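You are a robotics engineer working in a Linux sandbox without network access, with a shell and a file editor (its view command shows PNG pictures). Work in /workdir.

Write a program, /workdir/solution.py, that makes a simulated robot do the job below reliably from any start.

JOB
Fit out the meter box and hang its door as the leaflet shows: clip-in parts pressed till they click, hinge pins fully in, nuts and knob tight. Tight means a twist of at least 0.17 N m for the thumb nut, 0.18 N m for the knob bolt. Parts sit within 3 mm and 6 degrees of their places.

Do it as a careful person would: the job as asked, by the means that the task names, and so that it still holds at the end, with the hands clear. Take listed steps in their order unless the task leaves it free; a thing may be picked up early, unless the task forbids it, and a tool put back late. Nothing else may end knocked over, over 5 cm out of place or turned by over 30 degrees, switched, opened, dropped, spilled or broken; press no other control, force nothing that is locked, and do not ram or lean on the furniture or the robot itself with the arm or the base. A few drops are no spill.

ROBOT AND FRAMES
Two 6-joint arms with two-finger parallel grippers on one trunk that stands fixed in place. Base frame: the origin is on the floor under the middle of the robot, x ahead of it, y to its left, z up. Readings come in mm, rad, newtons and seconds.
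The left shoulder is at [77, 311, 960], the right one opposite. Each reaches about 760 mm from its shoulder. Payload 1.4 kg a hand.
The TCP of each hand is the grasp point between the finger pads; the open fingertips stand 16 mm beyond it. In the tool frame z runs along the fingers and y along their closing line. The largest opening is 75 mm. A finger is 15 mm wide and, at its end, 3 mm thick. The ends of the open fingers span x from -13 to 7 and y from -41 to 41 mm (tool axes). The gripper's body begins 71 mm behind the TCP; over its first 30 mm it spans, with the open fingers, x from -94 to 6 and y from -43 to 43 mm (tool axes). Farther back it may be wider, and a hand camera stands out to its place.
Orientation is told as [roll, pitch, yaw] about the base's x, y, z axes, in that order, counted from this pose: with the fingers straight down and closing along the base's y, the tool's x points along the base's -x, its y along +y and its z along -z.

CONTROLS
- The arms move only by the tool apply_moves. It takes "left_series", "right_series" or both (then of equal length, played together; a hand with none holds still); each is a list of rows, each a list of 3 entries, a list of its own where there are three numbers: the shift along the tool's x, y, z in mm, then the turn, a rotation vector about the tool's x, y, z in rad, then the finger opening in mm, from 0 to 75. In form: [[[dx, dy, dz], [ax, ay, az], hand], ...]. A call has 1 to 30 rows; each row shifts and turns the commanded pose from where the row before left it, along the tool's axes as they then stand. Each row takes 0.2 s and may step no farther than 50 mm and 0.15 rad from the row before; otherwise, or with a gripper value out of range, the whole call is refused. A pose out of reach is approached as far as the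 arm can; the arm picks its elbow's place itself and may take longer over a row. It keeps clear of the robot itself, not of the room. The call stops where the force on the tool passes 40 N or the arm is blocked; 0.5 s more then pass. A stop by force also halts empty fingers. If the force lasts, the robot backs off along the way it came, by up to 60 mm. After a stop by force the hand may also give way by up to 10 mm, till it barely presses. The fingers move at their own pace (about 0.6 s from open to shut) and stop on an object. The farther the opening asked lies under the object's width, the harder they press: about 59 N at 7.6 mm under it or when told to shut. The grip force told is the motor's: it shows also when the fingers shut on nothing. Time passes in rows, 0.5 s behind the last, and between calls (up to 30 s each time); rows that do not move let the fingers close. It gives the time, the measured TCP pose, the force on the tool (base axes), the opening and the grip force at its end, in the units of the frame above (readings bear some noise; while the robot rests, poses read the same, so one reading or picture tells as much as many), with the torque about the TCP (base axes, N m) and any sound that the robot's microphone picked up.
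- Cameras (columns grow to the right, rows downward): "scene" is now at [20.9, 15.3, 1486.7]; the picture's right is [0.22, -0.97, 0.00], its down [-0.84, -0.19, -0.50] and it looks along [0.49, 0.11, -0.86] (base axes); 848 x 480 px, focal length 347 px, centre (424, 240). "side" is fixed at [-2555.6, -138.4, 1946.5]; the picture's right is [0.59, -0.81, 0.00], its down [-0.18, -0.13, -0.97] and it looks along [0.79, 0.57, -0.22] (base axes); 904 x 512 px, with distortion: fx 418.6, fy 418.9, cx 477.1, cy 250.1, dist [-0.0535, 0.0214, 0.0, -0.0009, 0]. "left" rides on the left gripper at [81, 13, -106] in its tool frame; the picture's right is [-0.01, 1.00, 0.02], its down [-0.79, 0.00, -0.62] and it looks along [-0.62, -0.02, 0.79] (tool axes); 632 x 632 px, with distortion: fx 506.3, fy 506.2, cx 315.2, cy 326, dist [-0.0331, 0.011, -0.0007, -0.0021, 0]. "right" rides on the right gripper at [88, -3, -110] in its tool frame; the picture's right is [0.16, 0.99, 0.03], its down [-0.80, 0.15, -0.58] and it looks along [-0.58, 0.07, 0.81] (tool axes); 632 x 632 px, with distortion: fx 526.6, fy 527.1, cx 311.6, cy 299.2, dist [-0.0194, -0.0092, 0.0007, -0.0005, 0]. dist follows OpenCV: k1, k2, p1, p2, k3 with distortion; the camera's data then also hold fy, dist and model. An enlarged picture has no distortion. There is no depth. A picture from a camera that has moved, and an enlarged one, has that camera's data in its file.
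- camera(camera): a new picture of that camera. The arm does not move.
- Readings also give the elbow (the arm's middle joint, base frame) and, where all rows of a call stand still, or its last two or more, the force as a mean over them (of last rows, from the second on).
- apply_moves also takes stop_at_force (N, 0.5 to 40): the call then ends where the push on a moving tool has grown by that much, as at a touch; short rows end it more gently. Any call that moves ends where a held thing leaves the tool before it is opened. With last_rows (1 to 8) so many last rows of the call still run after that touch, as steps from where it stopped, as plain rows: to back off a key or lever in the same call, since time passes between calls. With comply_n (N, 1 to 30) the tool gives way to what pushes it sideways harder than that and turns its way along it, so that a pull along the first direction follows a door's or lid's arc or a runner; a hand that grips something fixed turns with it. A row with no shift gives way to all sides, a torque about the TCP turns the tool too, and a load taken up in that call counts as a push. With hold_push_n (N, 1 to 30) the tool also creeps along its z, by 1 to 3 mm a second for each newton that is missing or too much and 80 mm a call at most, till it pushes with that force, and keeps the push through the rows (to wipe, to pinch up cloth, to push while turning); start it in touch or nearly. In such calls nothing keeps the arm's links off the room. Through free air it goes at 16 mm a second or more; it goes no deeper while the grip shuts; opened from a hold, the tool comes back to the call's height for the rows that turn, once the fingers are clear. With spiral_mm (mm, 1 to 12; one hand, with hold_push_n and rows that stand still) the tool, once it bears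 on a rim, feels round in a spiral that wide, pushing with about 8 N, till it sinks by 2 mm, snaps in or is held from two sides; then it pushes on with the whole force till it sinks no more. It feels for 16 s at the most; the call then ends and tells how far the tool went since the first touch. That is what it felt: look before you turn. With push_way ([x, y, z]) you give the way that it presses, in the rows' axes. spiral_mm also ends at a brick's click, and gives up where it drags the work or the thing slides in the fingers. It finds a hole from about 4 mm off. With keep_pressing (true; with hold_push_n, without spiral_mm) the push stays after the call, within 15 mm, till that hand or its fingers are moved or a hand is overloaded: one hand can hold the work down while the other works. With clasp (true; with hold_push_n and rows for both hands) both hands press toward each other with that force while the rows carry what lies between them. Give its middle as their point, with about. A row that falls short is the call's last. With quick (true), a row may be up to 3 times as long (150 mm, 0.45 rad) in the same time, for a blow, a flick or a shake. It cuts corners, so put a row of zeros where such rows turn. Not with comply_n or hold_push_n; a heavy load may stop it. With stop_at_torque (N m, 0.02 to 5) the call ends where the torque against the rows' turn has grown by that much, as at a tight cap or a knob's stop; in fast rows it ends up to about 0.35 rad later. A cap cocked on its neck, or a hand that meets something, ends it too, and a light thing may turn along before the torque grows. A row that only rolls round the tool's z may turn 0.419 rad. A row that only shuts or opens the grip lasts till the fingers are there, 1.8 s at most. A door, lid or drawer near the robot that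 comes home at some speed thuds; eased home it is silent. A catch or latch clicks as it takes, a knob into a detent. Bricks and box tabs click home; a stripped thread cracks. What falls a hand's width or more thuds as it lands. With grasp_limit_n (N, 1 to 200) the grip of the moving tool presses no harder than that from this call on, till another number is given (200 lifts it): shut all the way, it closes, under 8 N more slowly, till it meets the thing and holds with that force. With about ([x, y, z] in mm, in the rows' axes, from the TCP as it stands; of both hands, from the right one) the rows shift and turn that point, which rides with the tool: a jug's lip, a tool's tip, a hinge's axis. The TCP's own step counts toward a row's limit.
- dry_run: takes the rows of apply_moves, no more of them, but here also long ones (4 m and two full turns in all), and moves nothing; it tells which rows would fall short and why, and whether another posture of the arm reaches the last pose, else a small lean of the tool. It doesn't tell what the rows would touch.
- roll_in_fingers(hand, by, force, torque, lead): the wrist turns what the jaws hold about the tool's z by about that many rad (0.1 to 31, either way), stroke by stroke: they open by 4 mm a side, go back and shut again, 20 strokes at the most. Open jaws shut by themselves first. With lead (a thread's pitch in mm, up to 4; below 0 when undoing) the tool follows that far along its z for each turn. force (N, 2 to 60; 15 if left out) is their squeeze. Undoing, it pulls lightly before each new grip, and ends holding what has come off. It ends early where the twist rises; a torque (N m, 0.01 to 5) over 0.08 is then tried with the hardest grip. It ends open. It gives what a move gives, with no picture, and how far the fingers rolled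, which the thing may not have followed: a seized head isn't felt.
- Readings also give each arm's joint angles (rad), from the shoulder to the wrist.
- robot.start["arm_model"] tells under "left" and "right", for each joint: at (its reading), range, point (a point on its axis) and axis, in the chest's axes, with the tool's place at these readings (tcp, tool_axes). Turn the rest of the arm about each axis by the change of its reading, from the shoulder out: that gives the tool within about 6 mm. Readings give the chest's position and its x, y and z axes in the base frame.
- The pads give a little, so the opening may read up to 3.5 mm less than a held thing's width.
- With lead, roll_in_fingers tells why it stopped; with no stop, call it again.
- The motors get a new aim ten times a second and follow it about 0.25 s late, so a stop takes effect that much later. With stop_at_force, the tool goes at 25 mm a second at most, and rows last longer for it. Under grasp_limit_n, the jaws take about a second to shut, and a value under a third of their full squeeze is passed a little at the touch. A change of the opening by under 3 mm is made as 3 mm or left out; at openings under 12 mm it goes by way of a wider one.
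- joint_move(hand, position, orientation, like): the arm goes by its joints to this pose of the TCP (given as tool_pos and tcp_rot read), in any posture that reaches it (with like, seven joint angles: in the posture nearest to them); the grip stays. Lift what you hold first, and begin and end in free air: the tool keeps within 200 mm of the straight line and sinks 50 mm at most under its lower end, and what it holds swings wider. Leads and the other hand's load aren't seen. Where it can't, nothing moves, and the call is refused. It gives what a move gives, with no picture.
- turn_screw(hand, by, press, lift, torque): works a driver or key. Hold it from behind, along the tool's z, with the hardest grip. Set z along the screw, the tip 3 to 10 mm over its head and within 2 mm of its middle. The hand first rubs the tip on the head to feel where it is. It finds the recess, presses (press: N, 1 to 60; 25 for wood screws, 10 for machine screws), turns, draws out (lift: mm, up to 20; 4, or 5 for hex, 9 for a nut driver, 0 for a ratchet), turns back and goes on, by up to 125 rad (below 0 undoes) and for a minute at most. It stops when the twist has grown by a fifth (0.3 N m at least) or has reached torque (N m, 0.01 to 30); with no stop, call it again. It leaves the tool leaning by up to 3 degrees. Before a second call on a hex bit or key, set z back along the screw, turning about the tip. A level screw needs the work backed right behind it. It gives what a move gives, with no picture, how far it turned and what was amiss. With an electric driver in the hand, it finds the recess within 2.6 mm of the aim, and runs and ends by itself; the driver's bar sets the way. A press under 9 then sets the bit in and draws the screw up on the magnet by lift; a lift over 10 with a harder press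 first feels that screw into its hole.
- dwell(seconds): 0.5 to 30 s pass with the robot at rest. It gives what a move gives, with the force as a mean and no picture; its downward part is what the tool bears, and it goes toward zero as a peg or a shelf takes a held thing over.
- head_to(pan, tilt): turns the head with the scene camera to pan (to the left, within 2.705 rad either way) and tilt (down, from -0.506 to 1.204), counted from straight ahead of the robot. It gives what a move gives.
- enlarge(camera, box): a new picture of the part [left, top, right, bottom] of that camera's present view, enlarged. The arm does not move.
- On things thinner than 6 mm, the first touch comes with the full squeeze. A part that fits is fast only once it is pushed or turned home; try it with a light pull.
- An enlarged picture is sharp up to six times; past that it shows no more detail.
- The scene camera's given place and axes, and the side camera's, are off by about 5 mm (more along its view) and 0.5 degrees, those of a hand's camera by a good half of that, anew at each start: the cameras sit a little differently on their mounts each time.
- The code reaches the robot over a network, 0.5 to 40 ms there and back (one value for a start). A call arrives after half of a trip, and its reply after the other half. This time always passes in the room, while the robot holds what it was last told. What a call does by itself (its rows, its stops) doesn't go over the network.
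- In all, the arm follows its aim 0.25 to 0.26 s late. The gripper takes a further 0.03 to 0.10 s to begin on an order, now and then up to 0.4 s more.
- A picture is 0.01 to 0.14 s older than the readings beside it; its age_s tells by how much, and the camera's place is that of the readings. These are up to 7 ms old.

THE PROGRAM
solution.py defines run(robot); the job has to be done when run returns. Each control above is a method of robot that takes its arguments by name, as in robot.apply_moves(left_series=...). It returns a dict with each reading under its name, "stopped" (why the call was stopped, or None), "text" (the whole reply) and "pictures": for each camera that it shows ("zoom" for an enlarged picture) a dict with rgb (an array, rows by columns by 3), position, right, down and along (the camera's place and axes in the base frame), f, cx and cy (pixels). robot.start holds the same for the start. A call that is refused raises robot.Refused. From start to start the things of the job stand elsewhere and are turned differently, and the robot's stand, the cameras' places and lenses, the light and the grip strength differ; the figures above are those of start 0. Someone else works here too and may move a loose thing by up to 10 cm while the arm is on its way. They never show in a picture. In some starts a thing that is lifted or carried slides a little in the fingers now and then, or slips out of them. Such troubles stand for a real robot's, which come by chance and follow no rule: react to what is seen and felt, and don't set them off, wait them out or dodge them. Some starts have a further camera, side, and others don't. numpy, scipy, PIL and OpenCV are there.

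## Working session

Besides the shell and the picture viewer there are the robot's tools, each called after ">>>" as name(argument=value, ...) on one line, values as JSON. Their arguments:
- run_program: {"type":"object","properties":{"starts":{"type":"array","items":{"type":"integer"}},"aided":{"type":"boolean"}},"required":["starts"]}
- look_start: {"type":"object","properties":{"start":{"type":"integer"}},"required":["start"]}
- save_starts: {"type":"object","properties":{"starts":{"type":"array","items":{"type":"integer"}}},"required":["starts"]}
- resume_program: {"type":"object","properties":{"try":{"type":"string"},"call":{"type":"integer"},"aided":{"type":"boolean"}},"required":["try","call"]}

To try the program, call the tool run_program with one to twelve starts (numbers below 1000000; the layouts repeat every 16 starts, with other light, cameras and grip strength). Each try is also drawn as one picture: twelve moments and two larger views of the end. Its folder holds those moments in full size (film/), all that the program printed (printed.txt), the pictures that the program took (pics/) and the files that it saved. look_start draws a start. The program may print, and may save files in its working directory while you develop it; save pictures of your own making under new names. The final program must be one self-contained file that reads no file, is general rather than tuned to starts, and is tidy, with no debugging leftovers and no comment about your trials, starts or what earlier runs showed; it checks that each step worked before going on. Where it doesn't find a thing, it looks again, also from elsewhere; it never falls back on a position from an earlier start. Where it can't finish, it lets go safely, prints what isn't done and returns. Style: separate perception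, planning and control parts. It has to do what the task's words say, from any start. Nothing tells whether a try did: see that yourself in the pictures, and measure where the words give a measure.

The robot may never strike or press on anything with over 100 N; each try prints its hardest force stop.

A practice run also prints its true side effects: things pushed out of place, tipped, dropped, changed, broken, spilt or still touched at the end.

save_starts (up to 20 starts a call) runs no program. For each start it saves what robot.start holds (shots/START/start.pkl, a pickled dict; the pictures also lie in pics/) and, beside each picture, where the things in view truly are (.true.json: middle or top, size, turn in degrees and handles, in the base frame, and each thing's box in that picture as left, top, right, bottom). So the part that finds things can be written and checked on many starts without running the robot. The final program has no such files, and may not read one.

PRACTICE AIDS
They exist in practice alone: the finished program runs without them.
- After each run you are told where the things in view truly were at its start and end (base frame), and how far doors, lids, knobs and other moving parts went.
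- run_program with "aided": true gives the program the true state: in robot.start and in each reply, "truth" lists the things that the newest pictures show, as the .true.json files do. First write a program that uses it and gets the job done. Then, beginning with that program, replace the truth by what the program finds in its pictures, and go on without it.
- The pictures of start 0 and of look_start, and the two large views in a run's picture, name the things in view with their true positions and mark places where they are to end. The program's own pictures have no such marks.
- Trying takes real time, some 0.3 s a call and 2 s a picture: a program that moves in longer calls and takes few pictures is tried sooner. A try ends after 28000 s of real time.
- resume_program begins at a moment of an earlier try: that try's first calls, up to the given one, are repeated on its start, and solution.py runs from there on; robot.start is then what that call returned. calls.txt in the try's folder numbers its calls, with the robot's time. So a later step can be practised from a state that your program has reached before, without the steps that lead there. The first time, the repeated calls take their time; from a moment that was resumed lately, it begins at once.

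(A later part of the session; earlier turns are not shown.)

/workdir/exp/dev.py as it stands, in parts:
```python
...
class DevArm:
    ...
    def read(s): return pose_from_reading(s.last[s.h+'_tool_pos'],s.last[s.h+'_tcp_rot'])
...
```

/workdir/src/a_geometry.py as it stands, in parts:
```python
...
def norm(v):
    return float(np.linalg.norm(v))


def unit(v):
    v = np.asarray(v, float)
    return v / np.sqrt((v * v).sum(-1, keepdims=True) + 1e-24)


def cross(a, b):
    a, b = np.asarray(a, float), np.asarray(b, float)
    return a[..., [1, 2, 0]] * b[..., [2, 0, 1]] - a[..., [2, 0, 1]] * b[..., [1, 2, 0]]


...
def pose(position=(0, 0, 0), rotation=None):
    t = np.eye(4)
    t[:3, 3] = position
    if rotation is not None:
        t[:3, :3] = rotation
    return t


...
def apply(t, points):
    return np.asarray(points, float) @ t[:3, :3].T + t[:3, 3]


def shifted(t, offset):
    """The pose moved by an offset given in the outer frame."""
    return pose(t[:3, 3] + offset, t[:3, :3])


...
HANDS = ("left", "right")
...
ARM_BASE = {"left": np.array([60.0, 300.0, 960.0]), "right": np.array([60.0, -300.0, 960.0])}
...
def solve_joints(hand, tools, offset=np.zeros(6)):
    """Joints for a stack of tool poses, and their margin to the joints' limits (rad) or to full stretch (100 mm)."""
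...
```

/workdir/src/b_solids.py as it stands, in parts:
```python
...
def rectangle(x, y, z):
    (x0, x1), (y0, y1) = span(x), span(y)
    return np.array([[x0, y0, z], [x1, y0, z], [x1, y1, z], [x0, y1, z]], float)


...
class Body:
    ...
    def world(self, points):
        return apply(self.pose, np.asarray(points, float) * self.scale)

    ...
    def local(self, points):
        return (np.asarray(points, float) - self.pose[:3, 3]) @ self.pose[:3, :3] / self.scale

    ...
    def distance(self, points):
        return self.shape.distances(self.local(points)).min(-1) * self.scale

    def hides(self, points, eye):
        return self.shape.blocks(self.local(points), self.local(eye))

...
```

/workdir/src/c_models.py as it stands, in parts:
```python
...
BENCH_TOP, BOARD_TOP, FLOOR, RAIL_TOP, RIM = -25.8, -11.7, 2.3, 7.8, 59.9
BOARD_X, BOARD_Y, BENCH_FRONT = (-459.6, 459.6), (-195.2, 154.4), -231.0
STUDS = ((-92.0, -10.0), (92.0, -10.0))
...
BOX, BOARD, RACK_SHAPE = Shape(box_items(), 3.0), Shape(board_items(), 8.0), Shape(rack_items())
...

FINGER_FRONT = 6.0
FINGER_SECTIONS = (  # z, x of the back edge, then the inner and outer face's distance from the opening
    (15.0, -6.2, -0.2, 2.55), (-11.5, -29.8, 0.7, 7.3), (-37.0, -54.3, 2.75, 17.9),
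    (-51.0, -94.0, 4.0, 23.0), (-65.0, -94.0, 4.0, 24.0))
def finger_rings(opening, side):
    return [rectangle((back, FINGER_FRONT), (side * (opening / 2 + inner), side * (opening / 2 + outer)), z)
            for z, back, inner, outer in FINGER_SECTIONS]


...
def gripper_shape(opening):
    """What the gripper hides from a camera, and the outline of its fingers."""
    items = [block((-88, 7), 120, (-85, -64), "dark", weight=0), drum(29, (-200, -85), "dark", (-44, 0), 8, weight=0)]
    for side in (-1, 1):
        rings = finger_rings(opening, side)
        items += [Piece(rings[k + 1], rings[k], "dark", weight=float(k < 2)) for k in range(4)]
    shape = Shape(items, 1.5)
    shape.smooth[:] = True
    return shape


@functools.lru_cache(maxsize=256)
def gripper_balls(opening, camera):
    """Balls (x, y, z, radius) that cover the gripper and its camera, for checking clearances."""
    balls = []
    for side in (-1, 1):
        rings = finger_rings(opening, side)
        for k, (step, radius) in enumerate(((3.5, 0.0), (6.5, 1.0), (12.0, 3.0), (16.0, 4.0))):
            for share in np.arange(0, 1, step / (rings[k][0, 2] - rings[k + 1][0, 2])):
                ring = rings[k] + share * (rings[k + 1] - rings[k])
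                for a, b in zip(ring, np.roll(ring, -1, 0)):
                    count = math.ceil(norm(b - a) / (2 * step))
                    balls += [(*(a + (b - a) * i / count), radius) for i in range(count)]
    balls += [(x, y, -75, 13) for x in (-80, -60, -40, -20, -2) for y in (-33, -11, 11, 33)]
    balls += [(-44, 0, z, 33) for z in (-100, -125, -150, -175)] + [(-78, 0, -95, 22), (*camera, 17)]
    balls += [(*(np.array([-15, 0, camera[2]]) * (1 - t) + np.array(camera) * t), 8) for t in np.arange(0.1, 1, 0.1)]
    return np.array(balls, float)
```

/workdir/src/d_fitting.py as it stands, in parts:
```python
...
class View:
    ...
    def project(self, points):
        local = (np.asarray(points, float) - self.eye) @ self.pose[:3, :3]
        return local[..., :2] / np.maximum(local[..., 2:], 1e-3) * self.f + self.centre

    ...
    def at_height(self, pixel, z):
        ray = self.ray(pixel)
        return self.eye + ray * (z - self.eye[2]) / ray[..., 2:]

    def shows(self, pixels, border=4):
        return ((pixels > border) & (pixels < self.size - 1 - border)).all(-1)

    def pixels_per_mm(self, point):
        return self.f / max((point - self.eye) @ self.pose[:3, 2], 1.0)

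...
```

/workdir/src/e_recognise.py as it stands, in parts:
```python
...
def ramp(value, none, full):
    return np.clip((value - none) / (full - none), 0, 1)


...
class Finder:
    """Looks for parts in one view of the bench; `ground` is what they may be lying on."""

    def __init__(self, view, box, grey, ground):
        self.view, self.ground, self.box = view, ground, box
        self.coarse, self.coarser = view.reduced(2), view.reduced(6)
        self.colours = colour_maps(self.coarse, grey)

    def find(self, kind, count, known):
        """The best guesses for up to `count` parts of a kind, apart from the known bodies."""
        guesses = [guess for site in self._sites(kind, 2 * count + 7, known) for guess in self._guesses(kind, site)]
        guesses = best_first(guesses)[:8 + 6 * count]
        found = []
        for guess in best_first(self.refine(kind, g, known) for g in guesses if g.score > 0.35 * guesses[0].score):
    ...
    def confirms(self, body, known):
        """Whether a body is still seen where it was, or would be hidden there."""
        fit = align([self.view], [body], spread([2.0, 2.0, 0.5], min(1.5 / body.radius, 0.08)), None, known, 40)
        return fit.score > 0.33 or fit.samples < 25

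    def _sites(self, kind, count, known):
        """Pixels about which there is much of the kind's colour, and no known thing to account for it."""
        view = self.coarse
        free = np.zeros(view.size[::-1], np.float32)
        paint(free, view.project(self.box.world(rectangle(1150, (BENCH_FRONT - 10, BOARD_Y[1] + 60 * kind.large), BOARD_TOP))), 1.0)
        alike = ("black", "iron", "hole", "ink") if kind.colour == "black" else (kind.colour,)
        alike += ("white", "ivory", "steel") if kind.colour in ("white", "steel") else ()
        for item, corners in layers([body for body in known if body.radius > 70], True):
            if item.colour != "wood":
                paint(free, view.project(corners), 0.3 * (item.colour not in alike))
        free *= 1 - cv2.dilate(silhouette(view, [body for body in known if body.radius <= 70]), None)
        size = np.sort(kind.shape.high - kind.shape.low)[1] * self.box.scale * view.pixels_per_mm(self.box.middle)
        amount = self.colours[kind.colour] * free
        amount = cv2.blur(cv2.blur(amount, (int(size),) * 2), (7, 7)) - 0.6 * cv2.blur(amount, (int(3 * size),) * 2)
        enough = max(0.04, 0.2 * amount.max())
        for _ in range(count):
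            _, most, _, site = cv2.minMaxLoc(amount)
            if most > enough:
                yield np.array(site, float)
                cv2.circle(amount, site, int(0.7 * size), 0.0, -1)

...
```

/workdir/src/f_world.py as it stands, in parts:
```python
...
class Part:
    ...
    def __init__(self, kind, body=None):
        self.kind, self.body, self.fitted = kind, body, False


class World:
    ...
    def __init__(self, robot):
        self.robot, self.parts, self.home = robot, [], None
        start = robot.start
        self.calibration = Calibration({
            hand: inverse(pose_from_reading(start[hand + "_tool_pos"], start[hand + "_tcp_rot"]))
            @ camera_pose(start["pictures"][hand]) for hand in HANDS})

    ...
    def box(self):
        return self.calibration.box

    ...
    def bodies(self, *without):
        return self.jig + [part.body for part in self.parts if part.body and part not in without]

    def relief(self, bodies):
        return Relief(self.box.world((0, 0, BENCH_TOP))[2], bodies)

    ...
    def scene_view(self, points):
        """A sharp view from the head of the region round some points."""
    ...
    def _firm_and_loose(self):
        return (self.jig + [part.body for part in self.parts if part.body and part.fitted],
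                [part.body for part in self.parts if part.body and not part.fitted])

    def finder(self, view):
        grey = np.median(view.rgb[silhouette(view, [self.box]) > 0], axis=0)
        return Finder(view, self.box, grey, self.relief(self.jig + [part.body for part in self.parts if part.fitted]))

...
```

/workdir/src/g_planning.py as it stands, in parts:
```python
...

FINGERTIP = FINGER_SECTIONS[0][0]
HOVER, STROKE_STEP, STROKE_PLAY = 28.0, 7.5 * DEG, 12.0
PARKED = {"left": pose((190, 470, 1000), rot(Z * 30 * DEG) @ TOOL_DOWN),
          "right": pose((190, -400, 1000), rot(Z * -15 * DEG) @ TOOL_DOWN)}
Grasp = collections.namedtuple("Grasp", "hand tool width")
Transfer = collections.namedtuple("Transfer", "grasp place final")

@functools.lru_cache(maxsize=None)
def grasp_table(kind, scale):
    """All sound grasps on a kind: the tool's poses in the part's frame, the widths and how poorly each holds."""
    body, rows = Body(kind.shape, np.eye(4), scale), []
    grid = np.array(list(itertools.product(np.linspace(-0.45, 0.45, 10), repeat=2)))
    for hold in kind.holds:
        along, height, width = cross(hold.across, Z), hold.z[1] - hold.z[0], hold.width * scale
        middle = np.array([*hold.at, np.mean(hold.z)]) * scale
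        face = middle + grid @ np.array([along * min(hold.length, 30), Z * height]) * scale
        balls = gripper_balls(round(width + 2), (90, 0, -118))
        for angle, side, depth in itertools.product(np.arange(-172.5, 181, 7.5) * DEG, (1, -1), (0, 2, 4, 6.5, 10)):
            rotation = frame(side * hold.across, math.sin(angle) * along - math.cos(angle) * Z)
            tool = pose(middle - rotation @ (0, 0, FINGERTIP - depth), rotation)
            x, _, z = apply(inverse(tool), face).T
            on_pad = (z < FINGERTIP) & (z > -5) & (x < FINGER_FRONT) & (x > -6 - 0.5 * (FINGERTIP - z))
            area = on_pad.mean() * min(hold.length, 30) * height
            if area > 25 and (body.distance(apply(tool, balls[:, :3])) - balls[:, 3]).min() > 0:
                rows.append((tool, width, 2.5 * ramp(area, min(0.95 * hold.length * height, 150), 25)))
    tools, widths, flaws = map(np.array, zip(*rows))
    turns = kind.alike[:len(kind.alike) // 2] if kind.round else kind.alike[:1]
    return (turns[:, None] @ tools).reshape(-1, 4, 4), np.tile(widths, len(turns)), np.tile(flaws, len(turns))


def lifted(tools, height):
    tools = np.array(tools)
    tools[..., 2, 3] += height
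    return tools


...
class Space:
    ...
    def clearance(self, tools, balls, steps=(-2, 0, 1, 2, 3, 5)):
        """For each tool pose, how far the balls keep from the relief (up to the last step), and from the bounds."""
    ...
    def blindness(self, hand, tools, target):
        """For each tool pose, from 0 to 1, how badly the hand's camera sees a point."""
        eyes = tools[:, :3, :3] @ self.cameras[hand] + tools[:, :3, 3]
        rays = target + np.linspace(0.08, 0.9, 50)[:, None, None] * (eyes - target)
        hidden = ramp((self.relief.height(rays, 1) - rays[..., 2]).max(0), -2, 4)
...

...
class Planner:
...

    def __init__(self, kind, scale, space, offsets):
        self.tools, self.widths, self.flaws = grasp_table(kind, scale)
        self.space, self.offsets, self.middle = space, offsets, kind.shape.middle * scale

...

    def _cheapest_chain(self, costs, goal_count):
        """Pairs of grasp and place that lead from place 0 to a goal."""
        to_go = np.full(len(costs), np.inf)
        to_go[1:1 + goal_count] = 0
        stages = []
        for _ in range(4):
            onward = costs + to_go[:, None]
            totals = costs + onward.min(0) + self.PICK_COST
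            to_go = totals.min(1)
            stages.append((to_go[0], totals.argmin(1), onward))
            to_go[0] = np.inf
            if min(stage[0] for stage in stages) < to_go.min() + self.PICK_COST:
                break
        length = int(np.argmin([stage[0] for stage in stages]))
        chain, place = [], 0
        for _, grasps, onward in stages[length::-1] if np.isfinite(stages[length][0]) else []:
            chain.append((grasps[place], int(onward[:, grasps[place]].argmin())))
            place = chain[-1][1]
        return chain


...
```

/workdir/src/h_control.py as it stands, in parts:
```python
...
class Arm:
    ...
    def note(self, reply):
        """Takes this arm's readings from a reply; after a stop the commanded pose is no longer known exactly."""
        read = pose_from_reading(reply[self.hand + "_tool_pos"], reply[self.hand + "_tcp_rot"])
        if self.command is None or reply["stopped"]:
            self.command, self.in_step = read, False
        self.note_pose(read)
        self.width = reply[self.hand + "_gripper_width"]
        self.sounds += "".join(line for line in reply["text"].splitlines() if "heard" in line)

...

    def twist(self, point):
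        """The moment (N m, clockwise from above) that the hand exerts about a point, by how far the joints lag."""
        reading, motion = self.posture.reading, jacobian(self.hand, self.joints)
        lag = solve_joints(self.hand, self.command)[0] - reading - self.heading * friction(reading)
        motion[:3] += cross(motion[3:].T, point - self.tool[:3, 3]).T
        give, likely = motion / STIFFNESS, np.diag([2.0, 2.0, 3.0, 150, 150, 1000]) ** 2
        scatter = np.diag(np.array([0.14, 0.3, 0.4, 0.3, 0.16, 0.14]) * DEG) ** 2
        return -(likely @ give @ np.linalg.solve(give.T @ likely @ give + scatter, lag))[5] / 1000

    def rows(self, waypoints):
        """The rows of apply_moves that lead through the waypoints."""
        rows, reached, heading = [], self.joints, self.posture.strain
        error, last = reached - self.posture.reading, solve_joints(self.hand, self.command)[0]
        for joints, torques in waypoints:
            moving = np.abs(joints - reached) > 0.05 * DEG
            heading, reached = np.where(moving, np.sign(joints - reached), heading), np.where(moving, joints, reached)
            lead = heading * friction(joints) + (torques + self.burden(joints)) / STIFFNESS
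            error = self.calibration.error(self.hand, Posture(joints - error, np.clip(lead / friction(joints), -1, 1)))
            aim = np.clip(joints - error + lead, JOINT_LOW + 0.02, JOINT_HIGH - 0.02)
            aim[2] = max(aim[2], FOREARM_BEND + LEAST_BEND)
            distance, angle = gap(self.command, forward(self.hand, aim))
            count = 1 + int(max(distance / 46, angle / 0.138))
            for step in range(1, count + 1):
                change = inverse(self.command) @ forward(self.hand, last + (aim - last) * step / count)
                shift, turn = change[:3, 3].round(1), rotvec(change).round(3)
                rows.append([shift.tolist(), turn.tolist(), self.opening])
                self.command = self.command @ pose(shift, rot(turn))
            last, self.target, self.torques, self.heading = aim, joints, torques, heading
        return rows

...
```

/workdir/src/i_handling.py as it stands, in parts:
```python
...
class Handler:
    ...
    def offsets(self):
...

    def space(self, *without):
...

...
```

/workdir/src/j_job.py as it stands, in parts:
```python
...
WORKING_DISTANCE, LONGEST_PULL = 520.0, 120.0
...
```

```bash
cd /workdir
cat > tools/ed.py <<'E'
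def sub(f,a,b,n=1):
    f='/workdir/'+f; s=open(f).read(); assert a in s,(f,a); open(f,'w').write(s.replace(a,b,n))
def cut(f,a,b,new):
    """replace from the start of a up to (not including) b"""
    f='/workdir/'+f; s=open(f).read(); i=s.index(a); j=s.index(b,i+1) if b else len(s); open(f,'w').write(s[:i]+new+s[j:])
E
cd tools; python3 - <<'E'
from ed import *
f='src/c_models.py'
sub(f,'FINGER_FRONT = 6.0\n','FINGER_FRONT, FINGERTIP = 6.0, 16.5\n')
sub(f,'def gripper_balls(opening, camera):','def gripper_balls(opening, camera=(90, 0, -118)):')
sub(f,'''        rings = finger_rings(opening, side)
        for k, (step''','''        rings = finger_rings(opening, side)
        rings[0][:, 2] = FINGERTIP
        for k, (step''')
f='src/g_planning.py'
sub(f,'FINGERTIP = FINGER_SECTIONS[0][0]\n','')
sub(f,'gripper_balls(round(width + 2), (90, 0, -118))','gripper_balls(round(width + 2))')
cut(f,'            if area > 25 and','    tools, widths, flaws = map','''            if area > 25 and not touches(body, tool, balls, [0 * Z])[0]:
                cramped = sum(touches(body, tool, balls, miss * np.array([X, -X, Z]) @ rotation.T).any() for miss in (1.5, 3))
                rows.append((tool, width, 2.5 * (cramped + ramp(area, min(0.95 * hold.length * height, 150), 25))))
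''')
sub(f,'''@functools.lru_cache(maxsize=None)
def grasp_table''','''def touches(body, tool, balls, shifts):
    """For each shift of the tool, whether the balls that ride on it touch a body."""
    return (body.distance(apply(tool, balls[:, :3]) + np.asarray(shifts)[:, None]) <= balls[:, 3]).any(1)


@functools.lru_cache(maxsize=None)
def grasp_table''')
sub(f,'''def lifted(tools, height):
    tools = np.array(tools)
    tools[..., 2, 3] += height
    return tools
''','''def lifted(tools, height, axis=Z):
    tools = np.array(tools)
    tools[..., :3, 3] += height * axis
    return tools


def way_out(tool):
    """The steepest way up that runs along the fingers' pads."""
    return unit(Z - tool[2, 1] * tool[:3, 1])


def pressing_pose(body, tool, opening):
    """From a grasp on a body, the pose in which the fingertips stand on its top, and the point where they do."""
    axis = body.pose[:3, 2]
    edge = np.clip(-60 * axis @ tool[:3, 0], -FINGER_FRONT, FINGER_FRONT), 0, FINGERTIP
    along = unit(cross(tool[:3, 1], axis))
    tool = shifted(tool, along * ((body.pose[:3, 3] - apply(tool, edge)) @ along))
    shifts = np.arange(45, -1, -0.25)[:, None] * axis
    tool = shifted(tool, shifts[touches(body, tool, gripper_balls(round(opening)), shifts).argmax()])
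    return tool, apply(tool, edge)
''')
cut(f,'    def __init__(self, kind, scale, space, offsets):','    def _cheapest_chain','''    def __init__(self, kind, scale, space, offsets, failed=()):
        self.tools, self.widths, flaws = grasp_table(kind, scale)
        self.space, self.offsets, self.middle = space, offsets, kind.shape.middle * scale
        self.flaws = flaws + np.random.default_rng(len(failed)).uniform(0, len(failed), (2, len(flaws)))
        for grasp in failed:
            unlike = (((self.tools[:, 2] - grasp.tool[2]) / [0.3, 0.3, 0.3, 4]) ** 2).sum(1)
            self.flaws[HANDS.index(grasp.hand)] += 2 * np.exp(-unlike) * (self.widths == grasp.width)

    def _reach_costs(self, place, approach):
        """For each hand and grasp, the cost of the postures at a place and at the start of the approach to it."""
        tools = place @ self.tools
        costs = np.full((2, len(tools)), np.inf)
        some = np.flatnonzero(tools[:, 2, 2] < -0.1)
        lean = np.arccos(-tools[some, 2, 2].clip(-1, 1)) ** 2
        for number, hand in enumerate(HANDS):
            if norm(place[:2, 3] - ARM_BASE[hand][:2]) < 820:
                there, before = solve_joints(hand, [tools[some], lifted(tools[some], 1, approach)], self.offsets[hand])[1]
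                margin = np.minimum(there, before + 0.02)
                costs[number, some] = np.where(margin > 0.09, 2 * ramp(margin, 0.25, 0.09) + lean, np.inf)
        return costs

    def _crowding_costs(self, place, costs, spare):
        """Adds the costs of coming close to things, with the fingers opened by `spare`, and of a poor view."""
        for (number, hand), width in itertools.product(enumerate(HANDS), np.unique(self.widths)):
            some = np.flatnonzero(np.isfinite(costs[number]) & (self.widths == width))
            balls = self.space.balls(hand, min(width + spare, 75))
            if len(some):
                costs[number, some], before = np.inf, costs[number].copy()
                some = some[self.space.clearance(place @ self.tools[some], balls[::-5], (0,)).min(1) >= 0]
                free = self.space.clearance(place @ self.tools[some], balls).min(1)
                blind = self.space.blindness(hand, lifted(place @ self.tools[some], 15), apply(place, self.middle) + 5 * Z)
                costs[number, some] = before[some] + np.where(free > 0, 4 * ramp(free, 4.5, 0) ** 2, np.inf) + 6 * blind
        return costs

    def first_transfer(self, start, goals, stops, approach):
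        """The first pick and put of the best chain, or None.

        `stops` are places where the part may be set down; the goals are come at from a shift of `approach`.
        """
        places, approaches = [start, *goals, *stops], [HOVER * Z] + [approach] * len(goals) + [HOVER * Z] * len(stops)
        costs = np.array([self._reach_costs(*pair) for pair in zip(places, approaches)]) + self.flaws / 2
        tilts = np.abs((np.array(places)[:, None, 2, :3] * self.tools[:, :3, 1]).sum(-1))
        costs[0] += np.where(tilts[0] < 0.65, 6 * tilts[0] ** 2, np.inf)
        costs[1 + len(goals):] += np.where(tilts[1 + len(goals):, None] < 0.1, 0, np.inf)
        costs, checked = costs.reshape(len(places), -1), set()
        while True:
            chain = self._cheapest_chain(costs, len(goals))
            if not chain:
                return None
            fresh = {0, *(place for _, place in chain)} - checked
            if not fresh:
                number, index = divmod(chain[0][0], len(self.tools))
                grasp = Grasp(HANDS[number], self.tools[index], self.widths[index])
                return Transfer(grasp, places[chain[0][1]], len(chain) == 1)
            for place in fresh:
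                self._crowding_costs(places[place], costs[place].reshape(2, -1), 5 if 0 < place <= len(goals) else 7)
            checked |= fresh

''')
sub(f,'Grasp = collections','''WORKING_DISTANCE, LONGEST_PULL = 470.0, 150.0
Grasp = collections''')

f='src/h_control.py'
cut(f,'    def twist(self, point):','    def rows(self','')
sub(f,'''        self.width = reply[self.hand + "_gripper_width"]
''','''        self.width, self.twist = reply[self.hand + "_gripper_width"], reply[self.hand + "_wrist_torque"][2]
''')

f='src/e_recognise.py'
sub(f,'''    """Looks for parts in one view of the bench; `ground` is what they may be lying on."""

    def __init__(self, view, box, grey, ground):
        self.view, self.ground, self.box = view, ground, box
''','''    """Looks for parts in one view. `ground` is what they may be lying on; `home` is where the box first stood."""

    def __init__(self, view, box, home, grey, ground):
        self.view, self.ground, self.box, self.home = view, ground, box, home
''')
cut(f,'        view = self.coarse\n        free = np.zeros','        alike = ("black"','''        view, free = self.coarse, self._bench_mask(60 * kind.large)
''')
sub(f,'''        size = np.sort(kind.shape.high - kind.shape.low)[1] * self.box.scale * view.pixels_per_mm(self.box.middle)
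''','''        middle = view.at_height(view.size * [0.5, 0.4], self.box.pose[2, 3])
        size = np.sort(kind.shape.high - kind.shape.low)[1] * self.box.scale * view.pixels_per_mm(middle)
''')
sub(f,'''    def _sites(self''','''    def _bench_mask(self, beyond):
        """Which pixels of the coarse view show the board or the bench, up to some way beyond the board's back."""
        pixels = np.moveaxis(np.indices(self.coarser.size[::-1])[::-1], 0, -1)
        points = self.coarser.at_height(pixels.reshape(-1, 2), self.box.world((0, 0, BOARD_TOP))[2])
        mask = np.zeros(len(points), bool)
        for body, half, front in ((self.box, BOARD_X[1] + 15, BOARD_Y[0] - 15), (self.home, BENCH_HALF, BENCH_FRONT - 10)):
            x, y, _ = body.local(points).T
            mask |= (np.abs(x) < half) & (y > front) & (y < BOARD_Y[1] + beyond)
        for body in self.view.blockers:
            mask &= ~body.hides(points, self.view.eye)
        return cv2.resize(mask.reshape(pixels.shape[:2]).astype(np.float32), self.coarse.size.tolist())

    def _sites(self''')
sub('src/c_models.py','BOARD_X, BOARD_Y, BENCH_FRONT = (-459.6, 459.6), (-195.2, 154.4), -231.0','BOARD_X, BOARD_Y, BENCH_HALF, BENCH_FRONT = (-459.6, 459.6), (-195.2, 154.4), 575.0, -231.0')

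f='src/f_world.py'
sub(f,'''        self.kind, self.body, self.fitted = kind, body, False''','''        self.kind, self.body, self.fitted, self.failed_grasps = kind, body, False, []''')
sub(f,'self.robot, self.parts, self.home = robot, [], None','self.robot, self.parts, self.home, self.greys = robot, [], None, {}')
cut(f,'    def finder(self, view):',None,'''    def finder(self, view, camera):
        ground = self.relief(self._firm_and_loose()[0] + [part.body for part in self.parts if part.body and part.kind.large])
        return Finder(view, self.box, self.home, self.greys[camera], ground)

    def note_grey(self, view, camera):
        """Notes, from a view of the empty box, how steel looks to a camera."""
        pixels = view.project(self.box.world(np.random.default_rng(0).uniform(BOX.low, BOX.high, (400, 3))))
        seen = view.shows(pixels)
        for body in view.blockers:
            seen &= ~body.hides(view.at_height(pixels, self.box.pose[2, 3]), view.eye)
        if camera not in self.greys and seen.sum() > 100:
            self.greys[camera] = np.median(view.rgb[tuple(pixels[seen, ::-1].astype(int).T)], axis=0)

    def survey(self):
        """Looks over the whole bench for the parts whose place is not known, or that have left it."""
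        area = rectangle(2 * BENCH_HALF, (BENCH_FRONT - 10, BOARD_Y[1] + 70), BOARD_TOP)
        view = self.scene_view(np.vstack([self.box.world(area), self.home.world(area)]))
        self.note_grey(view, "scene")
        finder = self.finder(view, "scene")
        for part in self.parts:
            if part.body and not part.fitted and not finder.confirms(part.body, self.bodies(part)):
                part.body = None
        self.find_missing(view, "scene")

    def find_missing(self, view, camera, least=0.28):
        for kind in dict.fromkeys(part.kind for part in self.parts if not part.body):
            missing = [part for part in self.parts if part.kind is kind and not part.body]
            for part, guess in zip(missing, self.finder(view, camera).find(kind, len(missing), self.bodies())):
                if guess.score > least:
                    part.body = guess.body
''')
E
cat d_find.py
```

```text
from calib import *
import time
J=pickle.load(open('/workdir/data/jigs2.pkl','rb')); ims=[]; res={}
ORDER=[(DOOR,1),(FUSE_BOARD,1),(METER,1),(WINDOW,1),(SWITCH,1),(COVER,1),(CARRIER,3),(LINK,1),(CABLE_GROMMET,2),(EARTH_GROMMET,1),(NUT,2)]
def crop(m,b,r=45):
    u=m.project(b.middle).astype(int); r=int(max(r,b.radius*2.2)); p=dict(m.p); x,y=max(u[0]-r,0),max(u[1]-r,0); p['rgb']=m.rgb[y:u[1]+r,x:u[0]+r]; p['cx']-=x; p['cy']-=y; v=V(p); v.pose=m.pose
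    return cv2.resize(draw(v,[b],3),(190,190),interpolation=cv2.INTER_AREA)
if __name__=='__main__':
  for n in [int(a) for a in sys.argv[1:]] or range(16):
    L=pickle.load(open(f'/workdir/data/scene{n}.pkl','rb')); T,s,C=J[n]; m=V(stitch(L[1:])); m.pose=C; t0=time.time()
    known=[Body(x,T,s) for x in(BOX,BOARD,RACK_SHAPE)]; F=Finder(m,known[0],np.median(m.rgb[silhouette(m,known[:1])>0],axis=0),Relief(T[2,3]+BENCH_TOP*s,known)); o=f'{n:2d}'; res[n]=[]
    known+=[Body(k.shape,T@pose(p[:3,3]*s,p[:3,:3]),s) for k,p in zip((KNOB,PIN,PIN),[KNOB_IN_RACK]+PINS_IN_RACK)]
    for kind,c in ORDER:
        f=F.find(kind,c+1,known); o+=' '+kind.name.split()[-1][:2]; tr=[t for t in L[0]['truth'] if t['name']==kind.name]
        for sc,b,lean,_ in f[:c]:
            known.append(b); o+=f' {sc*100:.0f}'; res[n].append((kind.name,b.pose)); tilt=math.acos(np.clip(b.pose[2,2],-1,1))/DEG; bad=lean or (tilt>20 and kind not in(CARRIER,SWITCH))
            if tr:
                t=min(tr,key=lambda t:norm(t['centre']-b.middle)); e=norm(t['centre']-b.middle)-0.008*norm(b.middle-known[2].middle)
                if e>3.5 or abs(tilt-t['tilt'])>6: o+=f'(!{e:.0f} t{tilt:.0f}/{t["tilt"]:.0f})'; bad=True
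            if bad: ims.append((crop(m,b),f'{n} {kind.name[-5:]} {tilt:.0f}'))
        o+=f'|{f[c][0]*100:.0f}' if len(f)>c else '|-' if len(f)==c else ' MISSING'
    print(o,f'{time.time()-t0:.0f}s')
  ims=ims[:50]; sheet([i[0] for i in ims],10,'/tmp/s.jpg',[i[1] for i in ims])
  if len(res)==16: pickle.dump(res,open('/workdir/data/found.pkl','wb'))
```

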